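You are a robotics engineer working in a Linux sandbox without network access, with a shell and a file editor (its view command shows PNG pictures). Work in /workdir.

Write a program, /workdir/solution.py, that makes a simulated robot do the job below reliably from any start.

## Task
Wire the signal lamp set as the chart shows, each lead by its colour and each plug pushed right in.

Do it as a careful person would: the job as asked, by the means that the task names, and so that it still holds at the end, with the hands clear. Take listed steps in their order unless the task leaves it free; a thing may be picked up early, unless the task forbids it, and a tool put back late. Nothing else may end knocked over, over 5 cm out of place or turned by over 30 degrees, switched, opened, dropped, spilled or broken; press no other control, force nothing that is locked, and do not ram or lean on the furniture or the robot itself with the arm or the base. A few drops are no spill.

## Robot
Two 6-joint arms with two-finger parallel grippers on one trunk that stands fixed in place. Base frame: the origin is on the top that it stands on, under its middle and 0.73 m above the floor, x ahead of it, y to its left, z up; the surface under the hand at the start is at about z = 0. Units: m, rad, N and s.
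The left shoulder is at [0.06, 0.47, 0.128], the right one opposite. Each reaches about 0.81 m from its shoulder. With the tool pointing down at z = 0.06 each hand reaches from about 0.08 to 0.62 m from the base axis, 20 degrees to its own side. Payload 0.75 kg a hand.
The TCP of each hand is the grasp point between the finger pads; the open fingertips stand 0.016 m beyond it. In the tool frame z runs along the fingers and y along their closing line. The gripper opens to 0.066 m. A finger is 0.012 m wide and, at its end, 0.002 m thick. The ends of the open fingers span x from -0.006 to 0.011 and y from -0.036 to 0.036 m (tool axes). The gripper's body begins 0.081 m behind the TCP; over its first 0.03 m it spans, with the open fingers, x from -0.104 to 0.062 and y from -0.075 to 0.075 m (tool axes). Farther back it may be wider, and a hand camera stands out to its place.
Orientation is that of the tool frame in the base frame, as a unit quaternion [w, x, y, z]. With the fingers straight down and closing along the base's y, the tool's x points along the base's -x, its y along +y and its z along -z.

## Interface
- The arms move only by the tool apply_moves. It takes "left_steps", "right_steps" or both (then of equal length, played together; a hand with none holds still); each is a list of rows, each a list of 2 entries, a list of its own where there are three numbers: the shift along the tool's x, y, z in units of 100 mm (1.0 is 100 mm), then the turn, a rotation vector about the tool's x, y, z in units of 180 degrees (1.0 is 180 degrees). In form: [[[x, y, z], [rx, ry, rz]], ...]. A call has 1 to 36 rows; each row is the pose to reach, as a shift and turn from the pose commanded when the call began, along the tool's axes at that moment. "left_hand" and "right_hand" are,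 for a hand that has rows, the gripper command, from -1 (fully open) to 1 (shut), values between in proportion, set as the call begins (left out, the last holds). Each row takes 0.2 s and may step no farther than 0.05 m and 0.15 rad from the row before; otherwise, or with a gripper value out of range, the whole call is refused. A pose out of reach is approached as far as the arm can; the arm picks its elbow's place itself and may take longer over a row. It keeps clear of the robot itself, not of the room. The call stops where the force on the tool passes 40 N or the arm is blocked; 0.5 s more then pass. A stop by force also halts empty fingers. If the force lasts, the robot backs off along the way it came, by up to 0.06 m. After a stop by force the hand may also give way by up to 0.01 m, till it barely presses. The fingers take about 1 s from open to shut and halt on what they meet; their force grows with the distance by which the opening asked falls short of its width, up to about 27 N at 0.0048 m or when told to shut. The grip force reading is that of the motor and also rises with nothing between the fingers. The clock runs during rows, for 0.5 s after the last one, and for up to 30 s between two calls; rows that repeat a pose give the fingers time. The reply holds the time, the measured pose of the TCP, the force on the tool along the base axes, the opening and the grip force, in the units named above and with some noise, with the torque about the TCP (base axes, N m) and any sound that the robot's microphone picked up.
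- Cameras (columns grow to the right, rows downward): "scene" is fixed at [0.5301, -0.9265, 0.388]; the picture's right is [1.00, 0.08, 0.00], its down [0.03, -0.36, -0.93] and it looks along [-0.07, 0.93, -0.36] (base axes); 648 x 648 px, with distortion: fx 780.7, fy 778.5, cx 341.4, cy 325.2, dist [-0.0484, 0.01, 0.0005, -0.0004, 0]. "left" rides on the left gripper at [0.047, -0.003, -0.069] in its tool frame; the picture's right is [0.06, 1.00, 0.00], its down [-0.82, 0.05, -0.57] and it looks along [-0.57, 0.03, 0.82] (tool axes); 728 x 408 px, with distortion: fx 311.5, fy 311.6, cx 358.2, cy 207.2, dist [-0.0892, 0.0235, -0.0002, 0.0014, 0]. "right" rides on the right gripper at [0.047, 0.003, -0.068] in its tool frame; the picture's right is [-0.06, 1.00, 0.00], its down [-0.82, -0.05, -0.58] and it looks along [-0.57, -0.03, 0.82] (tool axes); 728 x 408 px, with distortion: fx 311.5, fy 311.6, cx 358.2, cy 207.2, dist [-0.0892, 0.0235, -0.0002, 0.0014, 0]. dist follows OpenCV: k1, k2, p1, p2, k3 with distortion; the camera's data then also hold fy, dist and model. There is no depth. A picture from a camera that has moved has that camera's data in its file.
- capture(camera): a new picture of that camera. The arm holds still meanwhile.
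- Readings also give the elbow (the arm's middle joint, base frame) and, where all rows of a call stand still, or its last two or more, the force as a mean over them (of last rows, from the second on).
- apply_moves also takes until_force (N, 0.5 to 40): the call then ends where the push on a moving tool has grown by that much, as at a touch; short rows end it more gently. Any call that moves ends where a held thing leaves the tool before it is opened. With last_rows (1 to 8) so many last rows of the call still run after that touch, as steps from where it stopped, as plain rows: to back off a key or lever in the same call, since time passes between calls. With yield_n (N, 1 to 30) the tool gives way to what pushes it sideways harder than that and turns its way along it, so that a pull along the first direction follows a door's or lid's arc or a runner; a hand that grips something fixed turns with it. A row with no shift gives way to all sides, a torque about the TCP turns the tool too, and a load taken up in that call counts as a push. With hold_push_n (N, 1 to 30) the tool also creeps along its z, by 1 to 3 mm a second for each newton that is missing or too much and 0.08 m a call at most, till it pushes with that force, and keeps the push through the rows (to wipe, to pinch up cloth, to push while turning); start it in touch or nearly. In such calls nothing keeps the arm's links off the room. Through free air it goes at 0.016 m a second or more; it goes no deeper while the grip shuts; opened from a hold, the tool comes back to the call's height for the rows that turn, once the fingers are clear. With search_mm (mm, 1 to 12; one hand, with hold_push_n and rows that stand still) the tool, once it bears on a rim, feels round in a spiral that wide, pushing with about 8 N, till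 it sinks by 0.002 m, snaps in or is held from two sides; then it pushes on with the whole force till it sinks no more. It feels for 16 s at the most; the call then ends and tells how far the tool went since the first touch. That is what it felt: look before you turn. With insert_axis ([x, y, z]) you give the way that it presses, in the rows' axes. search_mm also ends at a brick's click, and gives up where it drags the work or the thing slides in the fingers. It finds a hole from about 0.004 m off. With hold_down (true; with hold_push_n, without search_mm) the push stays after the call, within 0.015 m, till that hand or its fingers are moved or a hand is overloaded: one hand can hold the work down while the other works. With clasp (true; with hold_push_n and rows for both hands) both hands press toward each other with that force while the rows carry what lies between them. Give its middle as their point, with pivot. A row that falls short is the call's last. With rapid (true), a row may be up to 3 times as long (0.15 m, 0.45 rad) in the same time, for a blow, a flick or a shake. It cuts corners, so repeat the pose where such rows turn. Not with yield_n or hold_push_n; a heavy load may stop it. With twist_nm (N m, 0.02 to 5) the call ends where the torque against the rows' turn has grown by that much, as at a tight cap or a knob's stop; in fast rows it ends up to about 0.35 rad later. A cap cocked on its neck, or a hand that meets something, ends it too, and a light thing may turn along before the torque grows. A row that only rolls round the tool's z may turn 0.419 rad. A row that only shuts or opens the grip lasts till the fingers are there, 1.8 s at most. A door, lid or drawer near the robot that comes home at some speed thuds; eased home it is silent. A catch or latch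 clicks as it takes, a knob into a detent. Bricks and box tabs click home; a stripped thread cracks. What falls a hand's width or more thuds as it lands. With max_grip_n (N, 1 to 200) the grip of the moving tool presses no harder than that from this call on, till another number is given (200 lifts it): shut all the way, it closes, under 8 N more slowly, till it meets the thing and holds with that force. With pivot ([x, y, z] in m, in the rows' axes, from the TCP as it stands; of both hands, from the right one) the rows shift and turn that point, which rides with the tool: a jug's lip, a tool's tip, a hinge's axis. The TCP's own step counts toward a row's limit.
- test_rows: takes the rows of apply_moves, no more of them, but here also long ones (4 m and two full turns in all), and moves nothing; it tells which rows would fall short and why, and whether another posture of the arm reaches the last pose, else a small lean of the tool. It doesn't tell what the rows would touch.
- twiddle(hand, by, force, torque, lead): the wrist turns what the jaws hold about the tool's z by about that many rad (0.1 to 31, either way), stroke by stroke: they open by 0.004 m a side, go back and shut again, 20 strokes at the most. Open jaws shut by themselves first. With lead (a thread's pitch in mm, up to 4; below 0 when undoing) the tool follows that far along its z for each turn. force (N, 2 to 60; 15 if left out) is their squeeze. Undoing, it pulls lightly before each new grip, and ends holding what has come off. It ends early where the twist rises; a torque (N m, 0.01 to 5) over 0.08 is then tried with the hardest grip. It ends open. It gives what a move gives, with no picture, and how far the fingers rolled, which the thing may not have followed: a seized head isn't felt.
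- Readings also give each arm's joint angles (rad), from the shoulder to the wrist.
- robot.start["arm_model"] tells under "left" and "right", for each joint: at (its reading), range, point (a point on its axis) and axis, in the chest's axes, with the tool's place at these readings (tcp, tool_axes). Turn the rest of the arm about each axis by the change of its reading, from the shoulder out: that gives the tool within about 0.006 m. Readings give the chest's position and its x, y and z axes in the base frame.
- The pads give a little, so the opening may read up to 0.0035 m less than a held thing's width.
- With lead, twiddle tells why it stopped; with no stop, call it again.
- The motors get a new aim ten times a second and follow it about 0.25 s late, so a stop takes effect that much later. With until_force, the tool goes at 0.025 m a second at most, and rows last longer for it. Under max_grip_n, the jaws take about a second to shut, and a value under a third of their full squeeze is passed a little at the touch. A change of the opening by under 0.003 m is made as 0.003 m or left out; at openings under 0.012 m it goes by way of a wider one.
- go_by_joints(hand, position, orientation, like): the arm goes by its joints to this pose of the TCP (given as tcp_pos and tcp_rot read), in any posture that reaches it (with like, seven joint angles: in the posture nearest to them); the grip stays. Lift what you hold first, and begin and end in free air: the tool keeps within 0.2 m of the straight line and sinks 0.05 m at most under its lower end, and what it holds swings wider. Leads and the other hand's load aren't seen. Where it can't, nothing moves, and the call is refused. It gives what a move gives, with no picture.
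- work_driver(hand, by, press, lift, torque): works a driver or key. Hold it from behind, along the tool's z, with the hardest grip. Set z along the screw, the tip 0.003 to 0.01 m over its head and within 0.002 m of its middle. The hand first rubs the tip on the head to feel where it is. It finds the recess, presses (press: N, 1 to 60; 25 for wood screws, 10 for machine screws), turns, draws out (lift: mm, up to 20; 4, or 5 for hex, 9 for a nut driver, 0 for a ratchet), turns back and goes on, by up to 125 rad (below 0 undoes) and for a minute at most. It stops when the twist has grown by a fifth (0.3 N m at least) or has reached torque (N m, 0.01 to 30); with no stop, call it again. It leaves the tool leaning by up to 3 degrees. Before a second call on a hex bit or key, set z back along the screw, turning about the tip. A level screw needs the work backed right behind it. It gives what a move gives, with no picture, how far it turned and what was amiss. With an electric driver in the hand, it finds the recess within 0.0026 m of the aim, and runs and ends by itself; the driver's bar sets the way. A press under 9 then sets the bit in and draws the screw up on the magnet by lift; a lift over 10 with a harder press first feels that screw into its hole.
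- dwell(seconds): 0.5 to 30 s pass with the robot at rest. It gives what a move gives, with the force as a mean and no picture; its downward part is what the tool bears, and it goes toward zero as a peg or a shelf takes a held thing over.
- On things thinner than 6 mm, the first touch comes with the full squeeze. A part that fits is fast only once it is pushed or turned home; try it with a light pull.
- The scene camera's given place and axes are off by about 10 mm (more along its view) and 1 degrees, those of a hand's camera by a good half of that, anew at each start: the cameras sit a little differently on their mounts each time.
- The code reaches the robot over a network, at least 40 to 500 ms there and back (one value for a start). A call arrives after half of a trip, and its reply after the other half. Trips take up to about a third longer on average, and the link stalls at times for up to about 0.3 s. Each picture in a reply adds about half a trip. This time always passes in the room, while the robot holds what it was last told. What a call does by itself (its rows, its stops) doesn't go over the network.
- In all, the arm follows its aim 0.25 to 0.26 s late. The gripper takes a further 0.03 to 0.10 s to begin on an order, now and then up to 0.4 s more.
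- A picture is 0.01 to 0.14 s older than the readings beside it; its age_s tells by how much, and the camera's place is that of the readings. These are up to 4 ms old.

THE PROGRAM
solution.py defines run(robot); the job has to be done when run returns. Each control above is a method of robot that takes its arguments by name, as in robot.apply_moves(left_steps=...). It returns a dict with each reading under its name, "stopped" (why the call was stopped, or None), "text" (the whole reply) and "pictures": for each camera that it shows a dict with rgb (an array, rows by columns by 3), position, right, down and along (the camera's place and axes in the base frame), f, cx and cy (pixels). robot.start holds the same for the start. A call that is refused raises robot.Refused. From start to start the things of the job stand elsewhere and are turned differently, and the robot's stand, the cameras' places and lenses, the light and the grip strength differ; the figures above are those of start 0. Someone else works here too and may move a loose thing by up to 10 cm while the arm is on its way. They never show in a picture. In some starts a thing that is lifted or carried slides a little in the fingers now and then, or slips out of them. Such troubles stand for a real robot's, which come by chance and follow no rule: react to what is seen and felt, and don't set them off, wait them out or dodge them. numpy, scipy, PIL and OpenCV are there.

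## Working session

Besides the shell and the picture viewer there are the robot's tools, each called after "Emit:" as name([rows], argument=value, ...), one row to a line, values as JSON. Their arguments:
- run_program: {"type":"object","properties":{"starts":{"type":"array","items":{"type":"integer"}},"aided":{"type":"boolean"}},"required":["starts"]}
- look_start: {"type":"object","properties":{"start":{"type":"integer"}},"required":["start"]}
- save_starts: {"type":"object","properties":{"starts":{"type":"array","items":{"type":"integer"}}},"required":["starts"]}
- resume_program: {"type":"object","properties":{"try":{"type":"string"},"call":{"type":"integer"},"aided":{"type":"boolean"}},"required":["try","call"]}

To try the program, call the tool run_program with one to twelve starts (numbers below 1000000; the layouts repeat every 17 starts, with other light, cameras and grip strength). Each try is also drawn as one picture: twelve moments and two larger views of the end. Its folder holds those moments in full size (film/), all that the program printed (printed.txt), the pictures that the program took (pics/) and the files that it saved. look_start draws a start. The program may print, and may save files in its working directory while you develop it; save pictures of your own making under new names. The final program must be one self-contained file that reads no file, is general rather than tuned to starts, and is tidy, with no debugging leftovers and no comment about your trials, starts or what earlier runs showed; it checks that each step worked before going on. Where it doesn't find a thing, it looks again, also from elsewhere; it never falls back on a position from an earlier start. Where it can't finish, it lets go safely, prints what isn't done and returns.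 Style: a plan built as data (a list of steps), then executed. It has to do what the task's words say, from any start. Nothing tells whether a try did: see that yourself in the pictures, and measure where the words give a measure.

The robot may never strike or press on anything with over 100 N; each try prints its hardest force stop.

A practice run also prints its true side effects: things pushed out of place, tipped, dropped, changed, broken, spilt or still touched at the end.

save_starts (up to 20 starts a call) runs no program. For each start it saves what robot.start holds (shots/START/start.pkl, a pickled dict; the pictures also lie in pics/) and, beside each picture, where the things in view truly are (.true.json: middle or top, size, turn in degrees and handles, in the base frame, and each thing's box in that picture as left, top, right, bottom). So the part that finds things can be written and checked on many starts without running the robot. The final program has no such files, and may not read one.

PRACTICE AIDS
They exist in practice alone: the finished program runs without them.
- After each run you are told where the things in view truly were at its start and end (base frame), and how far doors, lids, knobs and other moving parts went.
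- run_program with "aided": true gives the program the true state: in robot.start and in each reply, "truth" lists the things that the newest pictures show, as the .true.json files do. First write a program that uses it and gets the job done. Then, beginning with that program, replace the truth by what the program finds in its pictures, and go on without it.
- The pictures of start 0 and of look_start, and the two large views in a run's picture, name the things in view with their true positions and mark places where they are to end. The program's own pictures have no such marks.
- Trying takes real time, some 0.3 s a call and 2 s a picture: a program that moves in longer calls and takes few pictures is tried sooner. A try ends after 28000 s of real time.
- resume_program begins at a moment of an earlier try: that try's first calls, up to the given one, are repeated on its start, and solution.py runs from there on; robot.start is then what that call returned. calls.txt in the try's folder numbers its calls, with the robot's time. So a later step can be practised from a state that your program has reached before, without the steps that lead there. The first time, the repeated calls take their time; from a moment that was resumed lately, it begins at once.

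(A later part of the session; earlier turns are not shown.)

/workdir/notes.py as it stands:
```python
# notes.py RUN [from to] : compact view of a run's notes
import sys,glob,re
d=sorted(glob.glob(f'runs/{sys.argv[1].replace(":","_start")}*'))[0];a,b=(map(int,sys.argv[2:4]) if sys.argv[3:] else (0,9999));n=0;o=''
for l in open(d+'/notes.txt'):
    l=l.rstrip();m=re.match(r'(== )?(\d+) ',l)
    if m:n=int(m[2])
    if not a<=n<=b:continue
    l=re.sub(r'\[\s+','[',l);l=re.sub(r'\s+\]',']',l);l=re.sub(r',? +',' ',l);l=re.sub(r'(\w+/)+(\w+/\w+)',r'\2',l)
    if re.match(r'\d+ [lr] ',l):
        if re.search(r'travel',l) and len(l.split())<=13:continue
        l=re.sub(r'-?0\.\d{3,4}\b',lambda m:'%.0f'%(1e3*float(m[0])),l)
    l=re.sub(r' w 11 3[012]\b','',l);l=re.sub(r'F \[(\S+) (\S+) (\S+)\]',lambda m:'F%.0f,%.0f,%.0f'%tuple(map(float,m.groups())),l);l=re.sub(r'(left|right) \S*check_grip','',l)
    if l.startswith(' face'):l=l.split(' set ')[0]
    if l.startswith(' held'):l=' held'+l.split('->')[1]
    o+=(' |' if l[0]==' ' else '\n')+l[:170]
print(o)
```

```bash
cd /workdir && cat src/e_bench.py dev.py pics.py src/x_log.py; python notes.py 044:143 | head -60
```

```text
# ------------------------------------------------------- what is known so far

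def gripper_hull(width):
    """Points on the gripper's outside (tool axes), the fingertips first."""
    half = width / 2
    corners = np.array([[-0.0016, half + 0.001, 0.016], [0.0084, half + 0.001, 0.016],
                        [-0.006, half + 0.007, 0.004], [0.011, half + 0.007, 0.004],
                        [-0.011, half + 0.014, -0.01], [0.014, half + 0.014, -0.01],
                        [-0.018, half + 0.024, -0.03], [0.018, half + 0.024, -0.03],
                        [-0.022, half + 0.036, -0.055], [0.022, half + 0.036, -0.055],
                        *grid([-0.035, 0.0, 0.035], [0.0, 0.025, 0.05, 0.075], [-0.081, -0.11]),
                        *grid([0.04, 0.062], [0.0, 0.02], [-0.066, -0.095]),
                        *grid([-0.07, -0.104], [0.0, 0.022], [-0.094, -0.12]),
                        *grid([-0.035, 0.035], [0.035], [-0.15, -0.2, -0.23])])
    return np.stack([corners, corners * [1, -1, 1]], axis=1).reshape(-1, 3)


# Lamp, battery, buzzer and key, and the set's base: middle (x, y), half size (x, y) and top.
BLOCKS = np.array([[-0.035, -0.147, 0.025, 0.025, 0.089], [-0.035, -0.049, 0.025, 0.04, 0.078],
                   [-0.035, 0.049, 0.027, 0.027, 0.07], [-0.035, 0.147, 0.035, 0.045, 0.078],
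                   [0.0, 0.0, *SET_HALF, SET_Z]])


class Bench:
    """Where the set and the chart stand and how the arms' readings are off, kept up by each look."""

    def __init__(self, hands):
        self.hands = hands
        self.state = np.zeros(15)       # the set's x, y and turn; each arm's joint offsets
        self.doubt = np.diag(np.r_[0.3, 0.3, 0.5, np.tile(np.radians([0.6, 0.6, 0.8, 2, 2, 2]), 2)] ** 2)
        self.set = self.chart = None
        self.shifted = False            # whether the set may have moved since its place was last made sure of
        self.filled = {}                # socket: colour

    def socket(self, index):
        return carry(self.set, SOCKETS[index])

    def seated(self, index, gap=-PIN):
        """A plug upright over a socket, its tip a gap above it."""
        return Plug(self.socket(index) + (BODY_MIDDLE + gap) * UP, -UP)

    def loosen(self, by):
        """Allows for the set having slid by about so much."""
        self.doubt[:3, :3] += np.diag(np.array([by, by, 5 * by]) ** 2)

    def learn(self, hand, view, sighting):
        """A Kalman update from the set as one hand's camera saw it."""
        own = 3 + 6 * self.hands.index(hand) + np.arange(6)
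        seen = hand.mount @ inverse(view.frame) @ sighting.frame
        pivot = carry(inverse(sighting.frame), sighting.pivot)

        def error(state):
            off = inverse(nudge([*state[:2], 0, 0, 0, state[2]])) @ hand.shifted(hand.read, state[own]) @ seen
            return np.r_[carry(off, pivot) - pivot, turn_of(off)]

        if self.set is None:
            self.state[:3] = *sighting.frame[:2, 3], np.radians(heading_of(sighting.frame[:3, 0]))
        now = error(self.state)
        slopes = np.column_stack([error(self.state + step) - now for step in np.eye(15) * 1e-5]) / 1e-5
        self.doubt[own, own] += np.radians([0.04, 0.06, 0.08, 0.1, 0.15, 0.1]) ** 2
        away = np.linalg.norm(sighting.pivot - view.frame[:3, 3])
        noise = np.diag(np.repeat([0.003 * away, 0.008 + 0.3 / sighting.hits], 3) ** 2)
        if now @ np.linalg.solve(slopes @ self.doubt @ slopes.T + noise, now) > 40:
            self.loosen(np.linalg.norm(now[:2]) + abs(now[5]) / 5)
        gain = self.doubt @ slopes.T @ np.linalg.inv(slopes @ self.doubt @ slopes.T + noise)
        self.state -= gain @ now
        self.doubt -= gain @ slopes @ self.doubt
        self.set = nudge([*self.state[:2], 0, 0, 0, self.state[2]])
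        for arm, offsets in zip(self.hands, self.state[3:].reshape(2, 6)):
            arm.offsets = offsets.copy()
        view.frame = hand.tool @ hand.mount

    def observe(self, hand, view, widely=False):
        """Looks for the set in a hand's view and learns from it. Tells whether it was there."""
        bare = copy(view)
        for index in self.filled:
            hide_plug(bare, self.seated(index))
        if hand.held:
            hide_plug(bare, hand.held.moved(hand.tool))
        if widely:
            frames = slid(pose([0.43, 0, 0]), span(0.16, 0.01), span(0.25, 0.0125), span(0.49, 0.07))
            sighting = find_face(bare, SET_FACE, frames, tries=6)
            if sighting and sighting.hits < max(100, 3 * sighting.misses):
                sighting = None
        else:
            sighting = best_sighting([fit_face(bare, SET_FACE, self.set, 0.004)])
            if not sighting or sighting.hits < 4 * sighting.misses:
                frames = slid(self.set, span(0.005, 0.005), span(0.005, 0.005), [0])
                around = slid(self.set, span(0.024, 0.006), span(0.024, 0.006), span(0.07, 0.035))
                sighting = best_sighting([fit_face(bare, SET_FACE, frame, 0.006) for frame in frames]
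                                         + [sighting, find_face(bare, SET_FACE, around)])
        if sighting:
            before = self.set
            self.learn(hand, view, sighting)
            moved = 0 if before is None else np.abs(carry(self.set - before, SOCKETS)).max()
            self.shifted = moved > 0.03 if widely else self.shifted or moved > 0.006
        return sighting is not None

    def clearance(self, hand, tool, width, socket=None):
        """The least gap from a hand in this pose to the set, its plugs, the board and the chart."""
        hull = carry(tool, gripper_hull(width))
        points = carry(inverse(self.set), hull)
        plugs = [[*SOCKETS[index, :2], 0.006, 0.006, SET_Z + 0.045] for index in self.filled if index != socket]
        blocks = np.array([*BLOCKS, *plugs])
        beyond = np.dstack([np.abs(points[:, None, :2] - blocks[:, :2]) - blocks[:, 2:4],
                            points[:, None, 2] - blocks[:, 4]])
        gaps = [np.min(np.linalg.norm(np.maximum(beyond, 0), axis=2) + np.minimum(beyond.max(axis=2), 0)),
                points[12:, 2].min() - BOARD_Z]
        if self.chart is not None:
            elbow, wrist, _ = hand.linkage.links(hand.linkage.joints(tool))
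            arm = np.vstack([np.linspace(hand.linkage.shoulder, elbow, 10), np.linspace(elbow, wrist, 10)])
            for part, thickness in ((hull, 0.01), (arm, 0.035)):
                on_sheet = carry(inverse(self.chart @ SHEET), part) + [SHEET_HALF[0], 0, 0]
                beyond = np.maximum(np.abs(on_sheet) - [*SHEET_HALF, 0], 0)
                gaps.append(np.linalg.norm(beyond, axis=1).min() - thickness)
        return min(gaps)

    def strain(self, hand, tool, width, socket=None):
        """A cost for a pose that is near the arm's limits or near things; infinite if it can't be."""
        slack = hand.slack(tool)
        gap = self.clearance(hand, tool, width, socket) if slack > 0 else 0
        if gap <= 0:
            return np.inf
        elbow = np.degrees(hand.linkage.joints(tool)[2])
        return np.maximum([10 - slack, 16 - 1000 * gap, 40 - elbow], 0) ** 2 @ [0.15, 0.15, 0.07]
import glob,pickle,sys,json
for f in sorted(glob.glob('/workdir/src/[a-w]_*.py')): exec(open(f).read())
np.set_printoptions(precision=4,suppress=True,linewidth=200)
def load(d):
    if isinstance(d,int): d=glob.glob(f'/workdir/runs/{d:03d}_*')[0]
    L=[]
    for f in sorted(glob.glob(d+'/log*.pkl')): L+=pickle.load(open(f,'rb'))
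    for e in L: e['pic']['rgb']=cv2.imdecode(e['pic']['rgb'],1)
    return L
def sheet(ims,name='v/a.png',cols=2,scale=1):
    ims=[np.ascontiguousarray(i).astype('u1') for i in ims]
    h=max(i.shape[0] for i in ims);w=max(i.shape[1] for i in ims)
    ims=[cv2.copyMakeBorder(i,0,h-i.shape[0],0,w-i.shape[1],0) for i in ims]
    while len(ims)%cols: ims.append(ims[0]*0)
    o=np.vstack([np.hstack(ims[i:i+cols]) for i in range(0,len(ims),cols)])
    if scale!=1:o=cv2.resize(o,None,fx=scale,fy=scale,interpolation=cv2.INTER_AREA if scale<1 else cv2.INTER_CUBIC)
    cv2.imwrite('/workdir/'+name,o[:,:,::-1])
def draw(im,v,plug,z=1,col=(0,255,0)):
    (p,n),seen,fits,_=plug.dbg
    for a,b,s,f in zip(p,n,seen,fits):cv2.line(im,tuple(((a+.5)*z-.5).clip(-99,9999).round().astype(int)),tuple(((a+.5)*z-.5+4*b).clip(-99,9999).round().astype(int)),col if f else (255,0,255) if s else (0,0,255))
def crop(v,plug,z=3,w=110,h=140):
    im=cv2.resize(v.rgb,None,fx=z,fy=z,interpolation=cv2.INTER_CUBIC).clip(0,255).astype('u1');draw(im,v,plug,z)
    c=v.project(plug.at(.027));return cv2.getRectSubPix(im,(int(w*z),int(h*z)),tuple(float(round(x*z)) for x in c))
def things(s):
    T={}
    for f in glob.glob(f'/workdir/shots/{s%17}/pics/*.true.json'):
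        for t in json.load(open(f))['things']: T[t['name']]=t
    return T
def frame_of(t): return pose([*t['centre'][:2],0],turn([0,0,np.radians(t['yaw']-90)]))
def shot(s): return pickle.load(open(f'/workdir/shots/{s}/start.pkl','rb'))
def dots(v,pts,im=None,col=(0,255,0)):
    im=v.rgb.clip(0,255).astype('u1') if im is None else im
    for p in v.project(pts):cv2.circle(im,tuple(p.clip(-9,999).round().astype(int)),0,col,-1)
    return im
def angle_between(a, b):
    return np.degrees(np.arccos(np.clip(unit(a) @ unit(b), -1, 1)))


def wrap(degrees):
    return (degrees + 180) % 360 - 180


from dev import *
d=sorted(glob.glob(f'runs/{sys.argv[1].replace(":","_start")}*'))[0];L=load(d);ims=[];I=[int(i) for i in sys.argv[2:] if i[0]!='x'];sc=[float(i[1:]) for i in sys.argv[2:] if i[0]=='x']
for i in I:
    e=L[i];im=e['pic']['rgb'].copy()
    if e['cam']=='scene': im=cv2.resize(im,(408,408),interpolation=cv2.INTER_AREA)
    cv2.putText(im,'%d %s'%(i,e['tag']),(5,400),0,.7,(0,255,0),2);ims.append(im)
sheet(ims,cols=2 if len(I)<5 else 3,scale=sc[0] if sc else .6)


def angle_between(a, b):
    return np.degrees(np.arccos(np.clip(unit(a) @ unit(b), -1, 1)))


def wrap(degrees):
    return (degrees + 180) % 360 - 180




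import pickle, inspect, time, traceback
from copy import deepcopy
np.set_printoptions(precision=4,suppress=True,linewidth=200)
class Abort(BaseException):pass
TROUBLES=[];MOST=14;LOG=[];MOVES=[];STATES={};NOTES=[];J=[None];COL=[None]
def say(*a): NOTES.append(' '.join(str(x) for x in a))
class Spy:
    def __init__(s,r,n=0): s.r=r;s.start=r.start;s.Refused=r.Refused;s.n=n;s.clock=0
    def capture(s,camera):
        J[0] and keep(J[0]);r=s.r.capture(camera=camera);s.n+=1;d=dict(r['pictures'][camera]);d['rgb']=cv2.imencode('.jpg',d['rgb'],[cv2.IMWRITE_JPEG_QUALITY,97,cv2.IMWRITE_JPEG_SAMPLING_FACTOR,cv2.IMWRITE_JPEG_SAMPLING_FACTOR_444])[1]
        e=dict(cam=camera,pic=d,truth=r.get('truth'),tag=tag(),n=s.n)
        if J[0]:
            e.update(set=J[0].bench.set,filled=dict(J[0].bench.filled))
            for h in J[0].hands:
                if h.side==camera:e.update(read=h.read,tool=h.tool,width=h.width,mount=h.mount,given=h.given,held=h.held and (h.held.middle,h.held.axis))
        LOG.append(e);say(s.n,'PIC',len(LOG)-1,camera,e['tag']);return r
    def apply_moves(s,**k):
        J[0] and keep(J[0]);r=s.r.apply_moves(**k);s.n+=1;h='left' if 'left_steps' in k else 'right';s.clock=r['clock']
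        MOVES.append(dict(n=s.n,side=h,tag=tag(),args=k,reply={a:b for a,b in r.items() if a.startswith(h) or a=='clock'}))
        ex=[l[:150] for l in r['text'].split('\n') if not l.startswith(('left_','right_','chest','clock','left joints','right joints','stops so far'))]
        say(s.n,h[0],tag(),len(k[h+'_steps']),r[h+'_tcp_pos'],'F',r[h+'_ft_force'],'w',r[h+'_grip_width'],round(r[h+'_gripper_force']),*ex);return r
def tag():
    f=inspect.currentframe().f_back.f_back;o=[]
    while f and f.f_code.co_name not in('main','run'):o.append(f.f_code.co_name);f=f.f_back
    return '/'.join(n for n in o[::-1] if n not in('play','follow','capture','look','w','move','execute','attempt','<genexpr>','trace','apply_moves'))
def spy(cls,name,after):
    f=getattr(cls,name) if cls else globals()[name]
    def w(*a,**k):
        r=f(*a,**k);after(r,*a,**k);return r
    setattr(cls,name,w) if cls else globals().__setitem__(name,w)
TS=[None]
def truth_of(col,p):
    for e in LOG:
        for x in e['truth'] or []:
            if x['name']=='signal lamp set':TS[0]=pose([*x['centre'][:2],0],turn([0,0,np.radians(x['yaw']-90)]))
    T=[x for x in LOG[-1]['truth'] or [] if x['name']==col+' plug']
    if not T or TS[0] is None:return 'tilt %.0f'%angle_between(p.axis,-UP)
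    p=p.moved(TS[0]@inverse(J[0].bench.set))
    x=min(T,key=lambda x:np.linalg.norm(x['centre']-p.at(.0285)))
    return 'err %s tilt %.0f/%s z%s'%(((p.at(.0285)-x['centre'])*1e3).round(1),angle_between(p.axis,-UP),x['tilt'],x['centre'][2])
_tr=Hand.trace
def trace(h,pt,pl,**k):
    q=h.linkage.joints(h.read);l=h.lead[:3]/FRICTION[:3];want=(pl[-1]-carry(h.tool,pt))@np.linalg.inv(h.linkage.levers(q,pt)[:3]);_tr(h,pt,pl,**k)
    say('   off',((carry(h.tool,pt)-pl[-1])*1e3).round(1))
Hand.trace=trace
spy(Hand,'shove',lambda r,h,pt,pl,f:say('   %dN'%f,((carry(h.tool,pt)-pl)*1e3).round(1)))
spy(Job,'choose_plug',lambda r,j,*a:say('   pick',r[0].side,r[2],'q',np.degrees(r[0].linkage.joints(r[3])).round(),'lean %.0f'%np.degrees(np.arcsin(r[3][2,1]))))
def hs(p): return '%.1f@%.0f d%.1f s%.2f'%(p.from_tip(PAD)*1e3,p.angle,(p.middle-PAD)@np.cross([0,1,0],p.axis)*1e3,p.score)
spy(None,'find_held',lambda r,v,c,e:say('   held',hs(e),'->',hs(r)))
spy(Job,'check_grip',lambda r,j,h,c,*a,**k:h.held and say('   grip',r,truth_of(c,h.held.moved(h.tool)),'tip',(carry(inverse(j.bench.set)@h.tool,h.held.at(0))*1e3).round(1)))
spy(Job,'loose_plugs',lambda r,j,v,c,*a,**k:[say('   ',c,(1e3*carry(inverse(j.bench.set),p.middle)).round().astype(int),'h%.0f s%.2f'%(heading_of(p.axis),p.score)) for p in r if c==COL[0]])
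spy(Job,'enter',lambda r,*a:say('   entered',r))
spy(Job,'hover',lambda r,j,h,c,*a:say('   corded',r,truth_of(c,h.held.moved(h.tool))))
_learn=Bench.learn
def learn(b,h,v,s):
    d=0 if b.set is None else ((s.pivot-carry(b.set@inverse(s.frame),s.pivot))*1e3).round(1)
    _learn(b,h,v,s);say('   face %d/%d'%(s.hits,s.misses),d,'set',b.state[:2],round(np.degrees(b.state[2]),1),np.degrees(h.offsets).round(1))
Bench.learn=learn
def keep(job):
    STATES[job.robot.n]=deepcopy(dict(job={k:v for k,v in vars(job).items() if k not in('robot','hands','bench')},bench={k:v for k,v in vars(job.bench).items() if k!='hands'},hands=[{k:v for k,v in vars(h).items() if k not in('robot','linkage','model','text')} for h in job.hands]))
def plain(x):
    if isinstance(x,Plug):return 'Plug(%s,%s,%r)'%(x.middle.tolist(),x.axis.tolist(),float(x.score))
    if isinstance(x,np.ndarray):return 'np.array(%s)'%x.tolist()
    if isinstance(x,np.generic):return repr(x.item())
    if isinstance(x,dict):return '{'+','.join(plain(k)+':'+plain(v) for k,v in x.items())+'}'
    if isinstance(x,(list,tuple)):return '['+','.join(map(plain,x))+']'
    return repr(x)
def step(name):
    f=getattr(Job,name)
    def w(j,*a):
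        COL[0]=a and a[0];keep(j);say('==',j.robot.n,name,*a)
        try: return f(j,*a)
        except Trouble as t:
            say('!!',t);print(j.robot.n,end=' ');TROUBLES.append(t)
            if len(TROUBLES)>=MOST:raise Abort(str(t))
            raise
        except Exception as t:
            say('!! BUG',t);print(traceback.format_exc()[-700:]);TROUBLES.append(t)
            if len(TROUBLES)>=MOST:raise Abort(str(t))
            raise
    setattr(Job,name,w)
for n in('find_set','read_chart','pick','make_upright','plug_in','push_home','inspect','recover'):step(n)
_init=Job.__init__
def init(j,r):
    _init(j,r);J[0]=j
    if RESTORE:
        vars(j).update(RESTORE['job']);vars(j.bench).update(RESTORE['bench'])
        for h,d in zip(j.hands,RESTORE['hands']):vars(h).update(d)
Job.__init__=init
RESTORE=None;AT=0;main=run
def run(robot):
    try: main(Spy(robot,AT))
    except (Exception,Abort): print(traceback.format_exc()[-600 if len(TROUBLES)<MOST else -90:])
    finally:
        pickle.dump(LOG,open('log.pkl','wb'));pickle.dump(MOVES,open('moves.pkl','wb'));open('notes.txt','w').write('\n'.join(NOTES)+'\n');pickle.dump({k:plain(v) for k,v in STATES.items()},open('states.pkl','wb'))
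        print('home',J[0].home,'filled',len(J[0].bench.filled),'pics',len(LOG))

1 PIC 0 left __init__/__init__
2 PIC 1 right __init__/__init__
== 2 find_set
3 l park/travel 16 [422 421 219] F5,-1,2 w 66 0
4 r park/travel 16 [420 -422 220] F5,1,2 w 66 0
5 l overlook/travel 15 [387 160 237] F-4,5,-3 w 66 0
6 PIC 2 left find_set/overlook | face 264/0 0
7 l find_set/travel 22 [457 249 150] F-1,0,1 w 66 0
8 PIC 3 left work_through/find_set | face 236/0 [-1.3 0.7 -3.3]
9 l find_set/travel 13 [461 184 129] F1,-0,1 w 66 0
10 PIC 4 left work_through/find_set | face 108/0 [0.1 -0.9 0.1]
11 l park/travel 16 [415 418 222] F1,-0,-2 w 66 0
12 r overlook/travel 15 [388 -159 233] F-4,-5,-2 w 66 0
13 PIC 5 right find_set/overlook | face 221/13 [-5.7 -9. -5.6]
14 r find_set/travel 20 [524 -140 153] F7,5,2 w 66 0
15 PIC 6 right work_through/find_set | face 223/5 [-1.2 -0.9 -3.9]
16 r find_set/travel 13 [504 -73 123] F1,2,4 w 66 0
17 PIC 7 right work_through/find_set | face 115/9 [0.4 0.6 0.8]
18 r park/travel 20 [414 -425 222] F6,1,1 w 66 0
== 18 read_chart
19 PIC 8 scene chart_views/scene
20 l read_chart/chart_views 29 [423 219 221] F-7,2,-0 w 66 0
21 PIC 9 left read_chart/chart_views
22 l park/travel 31 [420 415 222] F4,-1,3 w 66 0
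23 r read_chart/chart_views 30 [417 -220 216] F-5,0,-0 w 66 0
24 PIC 10 right read_chart/chart_views
25 r park/travel 32 [417 -423 222] F4,1,2 w 66 0
26 l read_chart/chart_views 26 [481 276 159] F-1,0,1 w 66 0
27 PIC 11 left read_chart/chart_views
28 l park/travel 28 [418 417 223] F4,0,2 w 66 0
29 r read_chart/chart_views 27 [470 -280 155] F-5,0,1 w 66 0
30 PIC 12 right read_chart/chart_views
31 r park/travel 29 [418 -421 222] F5,-1,2 w 66 0
32 l read_chart/chart_views 25 [420 278 279] F-5,-0,-2 w 66 0
33 PIC 13 left read_chart/chart_views
34 l park/travel 27 [419 417 224] F4,0,1 w 66 0
35 r read_chart/chart_views 26 [414 -282 274] F-5,1,-1 w 66 0
36 PIC 14 right read_chart/chart_views
37 r park/travel 28 [418 -422 224] F4,0,2 w 66 0
!! the chart could not be read
== 37 recover
38 l work_through/recover 3 [419 417 224] F4,-0,1 w 66 0
39 r work_through/recover 3 [418 -422 224] F4,-1,2 w 66 0
== 39 find_set
40 l overlook/travel 15 [388 156 231] F-4,4,-3 w 66 0
41 PIC 15 left find_set/overlook | face 249/0 [-0. 0.9 0.5]
42 l find_set/travel 21 [452 249 153] F1,-1,2 w 66 0
43 PIC 16 left work_through/find_set | face 239/0 [-0.2 0.3 -1.1]
44 l find_set/travel 13 [461 184 129] F0,-0,2 w 66 0
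45 PIC 17 left work_through/find_set | face 107/0 [0.3 -0.4 0.2]
46 l park/travel 16 [414 418 220] F-0,-1,-3 w 66 0
47 r overlook/travel 15 [383 -165 233] F-4,-4,-4 w 66 0
48 PIC 18 right find_set/overlook | face 154/0 [-0.1 0.2 1.3]
49 r find_set/travel 21 [524 -138 147] F10,6,2 w 66 0
50 PIC 19 right work_through/find_set | face 214/6 [0.2 -0.1 -1.3]
51 r find_set/travel 13 [500 -72 125] F2,1,2 w 66 0
52 PIC 20 right work_through/find_set | face 118/8 [-0.1 -0.1 0.3]
53 r park/travel 20 [414 -422 222] F4,2,1 w 66 0
== 53 read_chart
```

```bash
cd /workdir && python pics.py 044:143 8 9 10 11 12 13 14 x0.8
```

```text
(no output)
```

View /workdir/v/a.png

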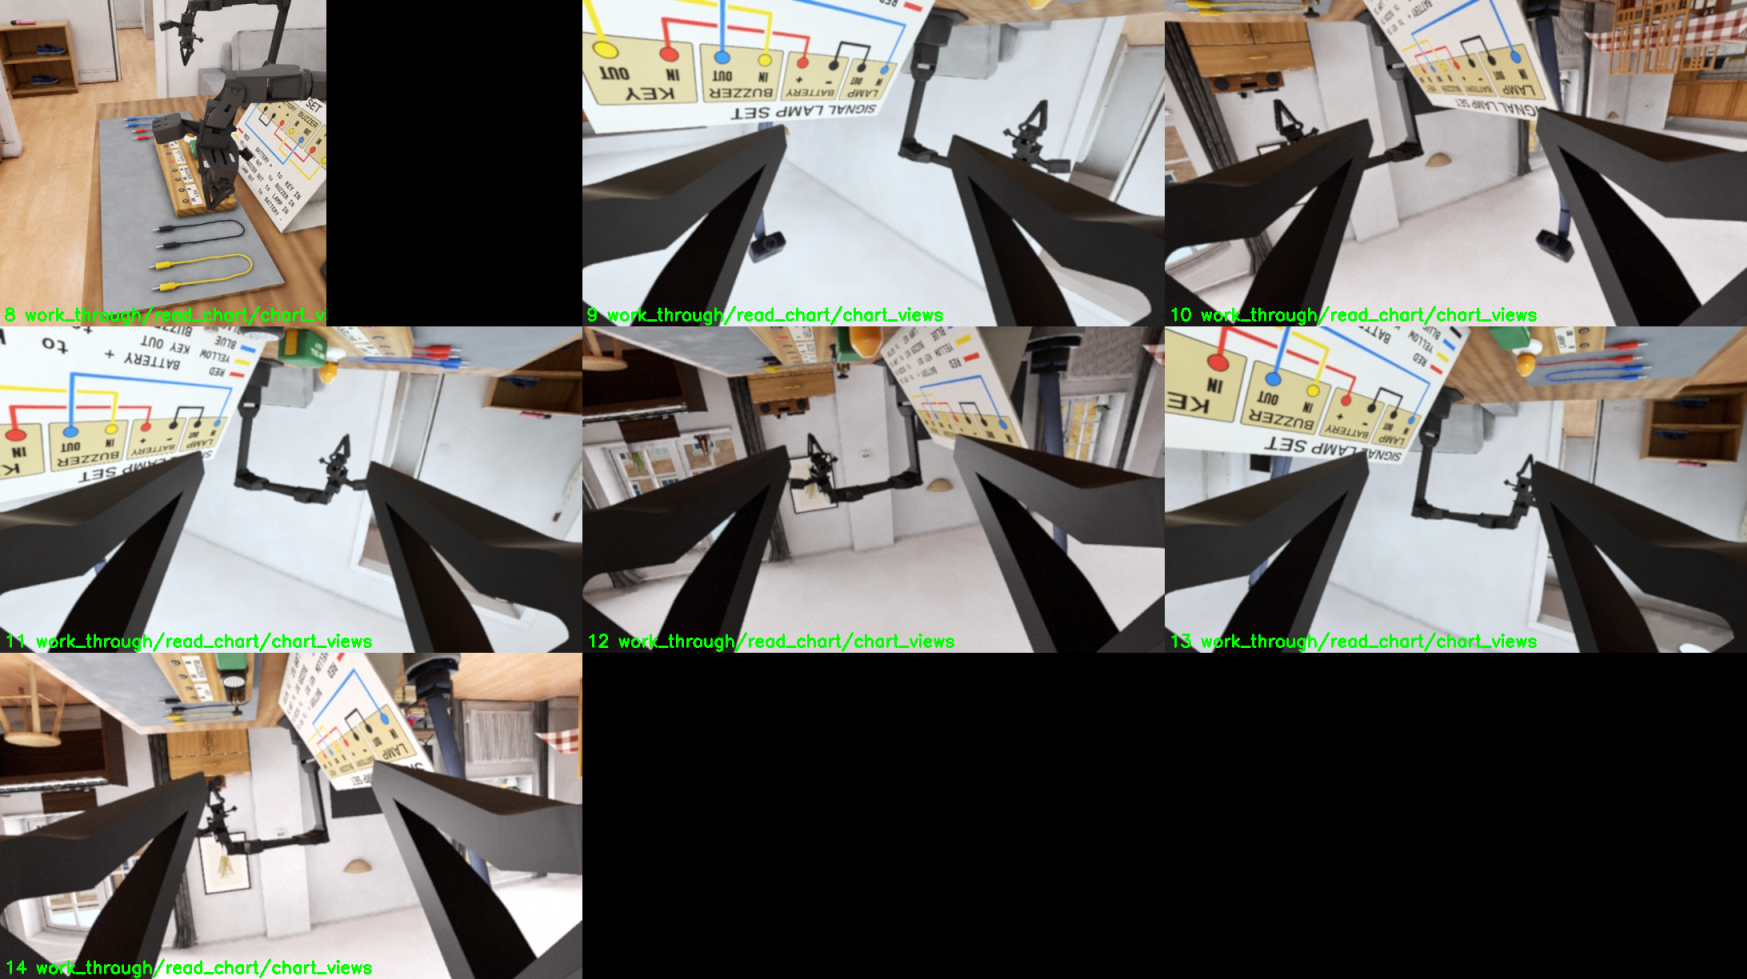

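```bash
cd /workdir && cat src/d_hand.py && sed -n 420,760p src/f_job.py
```

```text
# ---------------------------------------------------------------- the hands

OPEN = 0.066
FRICTION = np.radians([0.28, 0.7, 0.36, 0.3, 0.4, 0.45])    # how far each joint trails its command
STIFFNESS = np.array([80, 220, 240, 35, 75, 15])            # of each joint, N m per rad


class Hand:
    """One arm. Poses given to it are true ones; it allows for joint offsets and friction."""

    def __init__(self, robot, side):
        self.robot, self.side, self.sign = robot, side, 1 if side == "left" else -1
        self.model = robot.start["arm_model"][side]
        self.linkage = Linkage(self.model, np.array(robot.start["chest position"]))
        self.offsets = np.zeros(6)      # true joint angles less the read ones
        self.lead = np.zeros(6)         # commanded joint angles less the read ones
        self.held = None                # the plug in the fingers, in tool axes
        self.shut_at = 0.0              # the opening at which the fingers last came to rest
        self.snapped = False            # whether a snap was heard since this hand came to a socket
        self.note(robot.start)
        self.given = self.mount = inverse(self.read) @ camera_pose(self.capture())
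        self.mounts = []

    def capture(self):
        return self.robot.capture(camera=self.side)["pictures"][self.side]

    def note(self, reply):
        axes = np.eye(3)
        for axis, angle, at in zip(self.model["axis"], reply[f"{self.side}_joint angles"], self.model["at"]):
            axes = axes @ turn(np.multiply(axis, angle - at))
        axes = Rotation.from_matrix(axes @ np.transpose(self.model["tool_axes"])).as_matrix()
        self.read = pose(reply[f"{self.side}_tcp_pos"], axes)
        self.width = reply[f"{self.side}_grip_width"]
        self.force = np.array(reply[f"{self.side}_ft_force"])
        self.snapped |= "snap" in reply["text"]

    def shifted(self, tool, offsets):
        q = self.linkage.joints(tool)
        return self.linkage.tool(q + offsets) @ inverse(self.linkage.tool(q)) @ tool

    @property
    def tool(self):
        return self.shifted(self.read, self.offsets)

    @property
    def command(self):
        return self.shifted(self.read, self.lead)

    @property
    def has_body(self):
        """Whether the fingers have shut on something as thick as a plug's body."""
        return 0.009 < self.width < 0.0135

    def slack(self, tool):
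        return min(self.linkage.slack(tool), self.linkage.slack(self.shifted(tool, -self.offsets)))

    def look(self, learn_mount=False):
        view = View(self.capture())
        if learn_mount:
            mount, share = fit_mount(view, self.given, self.width)
            if share > 0.75:
                self.mounts.append(mount)
                axes = Rotation.from_matrix([mount[:3, :3] for mount in self.mounts]).mean().as_matrix()
                self.mount = pose(np.mean(self.mounts, axis=0)[:3, 3], axes)
        view.frame = self.tool @ self.mount
        hide_fingers(view, self.mount, self.width)
        return view

    def find_held(self, view, colour):
        """The held plug as a view of this hand's camera shows it."""
        view = copy(view)
        view.frame = self.mount
        return find_held(view, colour, self.held)

    def play(self, commands, width=None, **options):
        """Sends commanded poses as rows."""
        if width is not None:
            options[f"{self.side}_hand"] = float(1 - 2 * width / OPEN)
        poses = [self.command]
        for command in commands:
            before = poses[-1]
            step = inverse(before) @ command
            change = np.r_[step[:3, 3], turn_of(step)]
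            count = int(max(np.linalg.norm(change[:3]) / 0.045, np.linalg.norm(change[3:]) / 0.14)) + 1
            poses += [before @ nudge(change * (k + 1) / count) for k in range(count)]
        for i in range(0, len(poses) - 1, 36):
            steps = [inverse(poses[i]) @ command for command in poses[i + 1:i + 37]]
            rows = [[(step[:3, 3] * 10).tolist(), (turn_of(step) / np.pi).tolist()] for step in steps]
            reply = self.robot.apply_moves(**{f"{self.side}_steps": rows}, **options)
            self.note(reply)
            self.lead = self.linkage.joints(poses[i] @ steps[-1]) - self.linkage.joints(self.read)
            stopped = reply["stopped"] or ("out of reach" in reply["text"] and "out of reach")
            if stopped:
                self.lead = np.zeros(6)
            if self.held and self.width < self.shut_at - 0.0025:
                self.held = None
                raise Trouble("the plug slipped from the fingers")
            if stopped:
                raise Trouble(f"the {self.side} hand was stopped: {stopped}")

    def follow(self, way, touching=False, **options):
        """Goes through poses as they are read, each joint's command leading it by its friction."""
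        now, lead, commands = self.linkage.joints(self.read), self.lead, []
        for tool in way + way[-1:] * 2:
            q = self.linkage.joints(tool)
            lead = np.clip(lead + 8 * (q - now), -FRICTION, FRICTION)
            commands.append(self.shifted(tool, lead))
            now = q
        self.play(commands, **options)
        if not touching:
            self.lead = lead

    def line(self, first, last, step):
        """Poses along a way: straight where it is short, else as the joints turn evenly."""
        whole, turning = inverse(first) @ last, np.abs(self.linkage.joints(last) - self.linkage.joints(first))
        change = np.r_[whole[:3, 3], turn_of(whole)]
        count = int(max(np.linalg.norm(change[:3]) / step, np.linalg.norm(change[3:]) / 0.09,
                        turning.max() / 0.1)) + 1
        return [first @ nudge(change * k / count) if turning.max() < 0.6
                else self.linkage.between(first, last, k / count) for k in range(1, count)] + [last]

    def move(self, *tools, step=0.025, **options):
        stops = [self.read] + [self.shifted(tool, -self.offsets) for tool in tools]
        self.follow([tool for leg in zip(stops, stops[1:]) for tool in self.line(*leg, step)], **options)

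    def raised(self, tool, height):
        """The pose with the fingertips at least that high, drawn in as the reach asks."""
        rise = height - carry(tool, PAD)[2]
        return self.linkage.drawn_in(pose(rise * UP) @ tool) if rise > 0 else tool

    def leaned(self, tool):
        """The pose, leaned about the fingertips toward the shoulder as far as the reach asks."""
        tip = carry(tool, PAD)
        hinge = unit(np.cross(tip - self.linkage.shoulder, UP))
        options = []
        for angle in range(0, 61, 5):
            lean = self.linkage.drawn_in(nudge([0, 0, 0, *hinge * np.radians(angle)], tip) @ tool)
            missed = np.linalg.norm(carry(lean, PAD) - tip)
            options.append((missed + 0.0002 * angle + 0.1 * max(3 - self.slack(lean), 0), lean))
        return cheapest(options)

    def travel(self, tool, height=0.16, **options):
        """Goes up, across and down."""
        self.move(self.raised(self.tool, height), self.raised(tool, height), tool, **options)

    def trace(self, point, places, **options):
        """Takes a point of the tool through places close by, the wrist's joints staying as they are."""
        levers = self.linkage.levers(self.linkage.joints(self.read), point)[:3]
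        changes = (places - carry(self.tool, point)) @ np.linalg.inv(levers)
        self.follow([self.shifted(self.read, np.r_[change, 0, 0, 0]) for change in changes], **options)

    def shift(self, point, place):
        """Eases a point of the tool to a place close by."""
        self.trace(point, place + np.linspace(0.8, 0, 5)[:, None] ** 2 * (carry(self.tool, point) - place))

    def settle(self, point, place, within, tries=3):
        """Shifts again while the point is off its place; its height counts half."""
        for _ in range(tries):
            if np.linalg.norm((place - carry(self.tool, point)) * [1, 1, 0.5]) > within:
                self.shift(point, place)

    def grip(self, width, force=200):
        self.play([self.command], width, max_grip_n=force)
        self.shut_at = self.width

    def let_go(self, width):
        self.held = None
        self.grip(width)

    def let_up(self):
        """Stops bearing on what the fingers touch."""
        self.play([self.read] * 2)

    def shove(self, point, place, push):
        """Pushes down with a force, or pulls, while steering a point of the tool to stay over a place."""
        levers = self.linkage.levers(self.linkage.joints(self.read), point)
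        way = (place - carry(self.tool, point)) * LEVEL - 0.001 * np.sign(push) * UP
        change = np.r_[way @ np.linalg.inv(levers[:3]), 0, 0, 0]
        lead = np.clip(4 * change, -FRICTION, FRICTION) - push * levers @ UP / STIFFNESS
        self.play([self.shifted(self.read, change + lead)] * 3)

    def bear_down(self, force, commands, **options):
        self.play(commands, hold_push_n=force, insert_axis=(-self.command[2, :3]).tolist(), **options)
        self.lead = self.linkage.levers(self.linkage.joints(self.read)) @ -self.force / STIFFNESS
            q = hand.linkage.joints(hand.leaned(put(PAD, place, between[:3, :3])))
            if self.tether(colour, place) < 1:
                stops.append(hand.linkage.tool([*q[:5], hand.linkage.joints(between)[5]]))
        hand.move(*(stop for stop in stops if hand.slack(stop) > 0), tool)

    def meeting(self, giver, taker, colour, socket, wanted):
        """The giver's pose for a handover ahead of the set, the taker coming from the plug's other side."""
        options = []
        ahead = carry(self.bench.set, SOCKETS[socket] + [0.11, 0, 0.07])
        for x, y, z, heading, tilt, lean in grid(np.arange(0.42, 0.61, 0.02), span(0.12, 0.03), [0.12, 0.15, 0.18],
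                                                 [75, 90, 105], [35, 45, 55], [0, 15, 30]):
            place = np.array([x, y, z])
            cost = (np.abs(place - ahead) @ [150, 40, 50] + 0.1 * abs(tilt - 40) + 0.1 * lean
                    + self.tether(colour, place + 0.02 * UP))
            options.append((cost, put(PAD, place, turn([0, -np.radians(lean), 0]) @ aim(-heading * taker.sign, tilt))))

        def giving(taking):
            return holding(wanted.moved(taking), -taking[:3, 1], giver.held)

        def strain(taking):
            backed = giving(taking) @ pose([0, 0, -0.045])
            return self.bench.strain(taker, taking, 0.045) + max(self.bench.strain(giver, giving(taking), 0.04),
                                                                 self.bench.strain(giver, backed, 0.04))

        taking = thriftiest(options, strain)[1]
        return None if taking is None else giving(taking)

    def back_away(self, hand):
        """Takes a hand off a plug and along the front of the board, on its side so that the cord slides off it."""
        backed, roll = hand.tool @ pose([0, 0, -0.04]), turn(hand.sign * np.pi / 2 * UP)
        rolled = put(PAD, carry(backed, PAD) + 0.01 * UP, aim(heading_of(backed[:3, 2]), 55) @ roll)
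        aside = put(PAD, carry(self.bench.set, [0.18, 0.27 * hand.sign, 0.17]), aim(-40 * hand.sign, 35) @ roll)
        hand.move(backed, hand.leaned(rolled), hand.leaned(aside))
        self.park(hand)

    def hand_over(self, giver, taker, colour, socket):
        """Passes the plug to the other hand. Tells whether that could be done."""
        def taking(back):
            return holding(giver.held.moved(giver.tool), -giver.tool[:3, 1], wanted) @ pose([0, 0, -back])

        wanted = second_hold(giver.held)
        giving = wanted and self.meeting(giver, taker, colour, socket, wanted)
        if giving is None:
            return False
        self.park(taker)
        self.bring(giver, colour, giving)
        way = [taker.linkage.drawn_in(taking(0.12))]
        for _ in range(2):
            self.check_grip(giver, colour)
            wanted = second_hold(giver.held) or wanted
            taker.move(*way, taking(0.04), width=0.045)
            self.bench.observe(taker, taker.look())
            taker.move(taking(0.008), step=0.012)
            taker.settle(PAD, carry(taking(0), PAD), 0.0017, tries=4)
            taker.grip(0)
            if taker.has_body:
                break
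            taker.grip(0.045)
            way = []
        else:
            taker.move(taker.linkage.drawn_in(taking(0.12)))
            self.park(taker)
            return False
        passed = giver.held.moved(inverse(taker.tool) @ giver.tool)
        taker.held = gripped(passed.from_tip(PAD), passed.angle)
        giver.let_go(0.04)
        self.back_away(giver)
        self.check_grip(taker, colour)
        return True

    def make_upright(self, colour, socket):
        """Gets the plug into the hand that is to plug it in, held by its rear and nearly along the fingers."""
        if socket in self.bench.filled:
            return
        swung = False
        for attempt in range(7):
            hand = self.holder()
            suits = self.suits(hand, socket)
            usable = suits and 0.027 < hand.held.from_tip(PAD) < 0.048 and 0 < hand.held.angle < STEEPEST
            cost = self.plugging(hand, socket, hand.held)[0]
            if usable and (hand.held.angle > UPRIGHT + 11 + attempt or hand.held.angle < UPRIGHT - 2 and cost > 40):
                self.swing(hand, colour)
                swung = True
            elif usable and np.isfinite(cost):
                if swung and colour not in self.bench.filled.values():
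                    self.turn_out(hand)
                return
            elif suits or not self.hand_over(hand, self.other(hand), colour, socket):
                self.lay_down(hand, colour, turned=suits)
                self.pick(colour, socket)
        raise Trouble("the plug sits badly in the fingers")

    def slant(self, hand, socket):
        """The way from a socket along which a hand comes in, so that no joint has to turn back against its friction."""
        inward = unit((hand.linkage.shoulder - self.bench.socket(socket)) * LEVEL)
        return UP + 0.35 * inward + 0.35 * hand.sign * np.cross(inward, UP)

    def hover(self, hand, colour, socket, line, heights):
        """Comes down toward the socket, looking at each height. Gives the colours of cords across the pin."""
        bench, slant = self.bench, self.slant(hand, socket)
        for height in heights:
            hand.move(pose(height * slant) @ holding(bench.seated(socket, 0.002), line, hand.held), step=0.01)
            view = hand.look()
            hand.held = hand.find_held(view, colour)
            if not bench.observe(hand, view):
                self.scene()
            if bench.shifted:
                raise Trouble("the set is not where it was")
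        frame = hand.tool @ hand.held.frame([0, 1, 0])
        return [each for each in {colour, *bench.filled.values()}
                if cord_across_pin(view, each, frame, bench.socket(socket), RING_COLOURS[socket])]

    def enter(self, hand, colour, socket, beyond):
        """Lowers the pin into the socket's mouth, aiming so far beyond it. Tells whether it went in."""
        tip, mouth = hand.held.at(0), self.bench.socket(socket) + beyond * np.cross(hand.tool[:3, 1], UP)
        hand.shift(tip, mouth + 0.002 * UP + 0.004 * self.slant(hand, socket))
        hand.settle(tip, mouth + 0.002 * UP, 0.0012, tries=2)
        if np.linalg.norm(carry(hand.tool, tip) - mouth) > 0.009:
            raise Trouble("the way to the socket is blocked")
        for push in (2, 2, 4, 6):
            if carry(hand.tool, tip)[2] > SET_Z - 0.0035:
                hand.shove(tip, mouth, push)
        view = hand.look()
        seen = carry(hand.tool, hand.find_held(view, colour).at(0))
        self.bench.observe(hand, view)
        return carry(hand.tool, tip)[2] < SET_Z - 0.0025 and np.linalg.norm((seen - mouth) * LEVEL) < 0.005

    def draw_out(self, hand, socket):
        """Lifts the pin straight off the socket's mouth. Tells whether it came free."""
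        tip, mouth = hand.held.at(0), self.bench.socket(socket)
        for pull in (2, 3, 5, 7):
            if carry(hand.tool, tip)[2] < SET_Z - 0.001:
                hand.shove(tip, mouth, -pull)
        if carry(hand.tool, tip)[2] < SET_Z - 0.002:
            return False
        hand.shift(tip, mouth + 0.012 * UP)
        return True

    def press_in(self, hand, socket, pushes):
        """Pushes the plug down, harder each time, till it snaps or the fingers slide; seats it and lets go."""
        def has_slid():
            return carry(hand.tool, point)[2] < self.bench.seated(socket).at(from_tip)[2] - 0.003

        from_tip, mouth = hand.held.from_tip(PAD), self.bench.socket(socket)
        point, outward = hand.held.at(from_tip), unit((mouth - hand.linkage.shoulder) * LEVEL)
        for push, sway in pushes:
            hand.shove(point, mouth + 0.001 * sway * outward, push)
            if hand.snapped or has_slid():
                break
        if hand.snapped:
            self.home.add(socket)
        if hand.snapped and not has_slid():
            hand.shove(point, mouth, min(push + 5, 32))
        hand.let_up()
        hand.let_go(0.02)
        self.bench.loosen(0.001)

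    def plug_in(self, colour, socket):
        """Comes in low from the front and puts the plug in far enough for it to stand.

        Where its own cord crosses the pin, the plug is lifted out over it and comes down behind it.
        Another cord is pushed back with the pin, which is then lifted out of its bight.
        """
        hand, bench = self.holder(), self.bench
        if socket in bench.filled:
            return
        self.park(self.other(hand))
        self.scene()
        self.follow_set()
        line = self.plugging(hand, socket, hand.held)[1]

        def over(ahead, gap):
            return hand.leaned(pose(ahead * bench.set[:3, 0]) @ holding(bench.seated(socket, gap), line, hand.held))

        self.bring(hand, colour, over(0.08, 0.02))
        hand.snapped = False
        heights, lifts, aims = (0.018, 0.009), [0.08, 0.1, 0.08, 0.06], list(AIMS)
        while aims:
            cords = self.hover(hand, colour, socket, line, heights)
            if cords and lifts:
                lift, heights = lifts.pop(0), (0.018, 0.009)
                way = ([(0, lift), (-0.02, lift), (-0.02, 0.025)] if colour in cords
                       else [(-0.018, 0.012), (-0.012, lift / 2), (0, lift / 2)])
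                hand.move(*(over(*stop) for stop in way), step=0.015)
            elif not self.enter(hand, colour, socket, 0.001 * aims.pop(0)) and self.draw_out(hand, socket):
                heights = (0.009,)
            else:
                break
        else:
            raise Trouble("the pin did not find the socket")
        bench.filled[socket] = colour
        self.press_in(hand, socket, LIGHT_PUSHES)
        if socket in self.home:
            self.leave(hand)

    def take_sleeve(self, hand, socket):
        """Shuts the fingers on a standing plug's sleeve. Their opening tells it from the body and from the cord."""
        standing = self.bench.seated(socket, -STANDING)
        place = standing.at(SLEEVE)
        for _ in range(4):
            hand.shift(PAD, place)
            hand.settle(PAD, place, 0.002, tries=1)
            hand.grip(0)
            if 0.003 < hand.width < 0.007:
                hand.held = standing.moved(inverse(hand.tool))
                return
            place[2] = carry(hand.tool, PAD)[2] + (0.004 if hand.width > 0.003 else -0.004)
            hand.grip(0.02)
        raise Trouble("the fingers missed the standing plug")

    def push_home(self, colour, socket):
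        """Takes the standing plug by its sleeve, which bears a harder push than its smooth body does."""
        bench = self.bench
        if socket in self.home:
            return
        if socket not in bench.filled:
            raise Trouble("no plug stands in the socket")
        sleeve = bench.seated(socket, -STANDING).at(SLEEVE)
        hand = min(self.hands, key=lambda hand: np.linalg.norm(carry(hand.tool, PAD) - sleeve))
        if np.linalg.norm(carry(hand.tool, PAD) - sleeve) > 0.05:
            hand = self.return_to(colour, socket)
        self.take_sleeve(hand, socket)
        self.press_in(hand, socket, FIRM_PUSHES)
        self.leave(hand)
        if socket not in self.home:
            raise Trouble("the plug did not snap home")

    def leave(self, hand):
        hand.move(hand.tool @ pose([0, 0, -0.06]))
        self.park(hand)

    def return_to(self, colour, socket):
        """Brings a hand back to a socket where a plug was left standing, and makes sure that it does."""
        bench, held = self.bench, gripped(SLEEVE, UPRIGHT)
        hand = min(self.hands, key=lambda hand: self.plugging(hand, socket, held)[0])
        line = self.plugging(hand, socket, held)[1]

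        def taking(back):
            return holding(bench.seated(socket, -STANDING), line, held) @ pose([0, 0, -back])

        self.put_down()
        self.park(self.other(hand))
        hand.travel(taking(0.03), width=ASIDE)
        view = hand.look()
        if not stands(view, colour, bench.socket(socket)):
            del bench.filled[socket]
            self.home.discard(socket)
            raise Trouble(f"the {colour} plug does not stand in {SOCKET_NAMES[socket]}")
        bench.observe(hand, view)
        if socket not in self.home:
            hand.move(taking(0.008), step=0.008, width=0.02)
            hand.snapped = False
        return hand

    def inspect(self):
        """Makes sure that each plug still stands; one that doesn't show from above is looked at closely."""
        self.put_down()
        view = next(self.board_views([carry(self.bench.set, SOCKETS.mean(axis=0))]))
        for socket, colour in list(self.bench.filled.items()):
            if not stands(view, colour, self.bench.socket(socket)):
                self.return_to(colour, socket)

    def recover(self):
        """After trouble: lifts the hands and opens the empty ones. The set may have been moved."""
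        self.troubled, self.bench.shifted = False, True
        seated = [self.bench.seated(socket).at(0) for socket in self.bench.filled]
        for hand in self.hands:
            if hand.held and any(np.linalg.norm(hand.held.moved(hand.tool).at(0) - tip) < PIN for tip in seated):
                hand.held = None
            if not hand.held and hand.width < 0.02:
                hand.grip(0.024)
            hand.move(hand.raised(hand.tool, 0.12))

    def put_down(self):
        if self.holder():
            self.lay_down(self.holder(), self.carried)

    def stand_clear(self):
        for hand in self.hands:
            if hand.held:
                hand.let_go(ASIDE)
            self.park(hand)


# ----------------------------------------------------------------- the plan

Step = namedtuple("Step", "aim actions arguments tries")

SURVEY = [Step("find the set and read the chart", ["find_set", "read_chart"], (), 3)]
CLEAR_UP = [Step("lay down what is still held", ["put_down"], (), 3),
            Step("take the hands away", ["stand_clear"], (), 3)]


def wiring_plan(wiring):
    """Lead by lead and from the middle of the row outward; a long lead comes last, outer end first."""
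    leads = [sorted((socket for socket, each in enumerate(wiring) if each == colour), key=lambda s: abs(s - 3.5))
             for colour in COLOURS]
    long = [lead for lead in leads if np.ptp(lead) > 4]
    plan = []
    for lead in [lead for lead in leads if lead not in long] + [lead[::-1] for lead in long]:
        for socket in lead:
            colour, name = wiring[socket], SOCKET_NAMES[socket]
            plan += [Step(f"put a {colour} plug into {name}", ["pick", "make_upright", "plug_in"], (colour, socket), 5),
                     Step(f"push the {colour} plug in {name} right in", ["push_home"], (colour, socket), 3)]
    return plan + [Step("see that all plugs have stayed in", ["inspect"], (), 1)]


def execute(job, step):
    """Carries out a step, beginning it anew after trouble. Tells whether it was done."""
    for _ in range(step.tries):
        try:
            if job.troubled:
                job.recover()
            for action in step.actions:
                getattr(job, action)(*step.arguments)
            return True
        except Exception as trouble:
            print(f"Trying to {step.aim}: {trouble}")
            job.troubled = True
    return False


def work_through(job, plan, rounds=1):
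    """Goes through a plan till each step is done; a step that is done already takes no action."""
    for _ in range(rounds):
        undone = [step for step in plan if not execute(job, step)]
        if not undone:
            return True
    for step in undone:
        print(f"NOT DONE: {step.aim}")
    return False


def run(robot):
    job = Job(robot)
    done = work_through(job, SURVEY) and work_through(job, wiring_plan(job.wiring), rounds=4)
    work_through(job, CLEAR_UP)
    print("All plugs are in and have snapped home." if done else "NOT DONE: the set is not fully wired")
```

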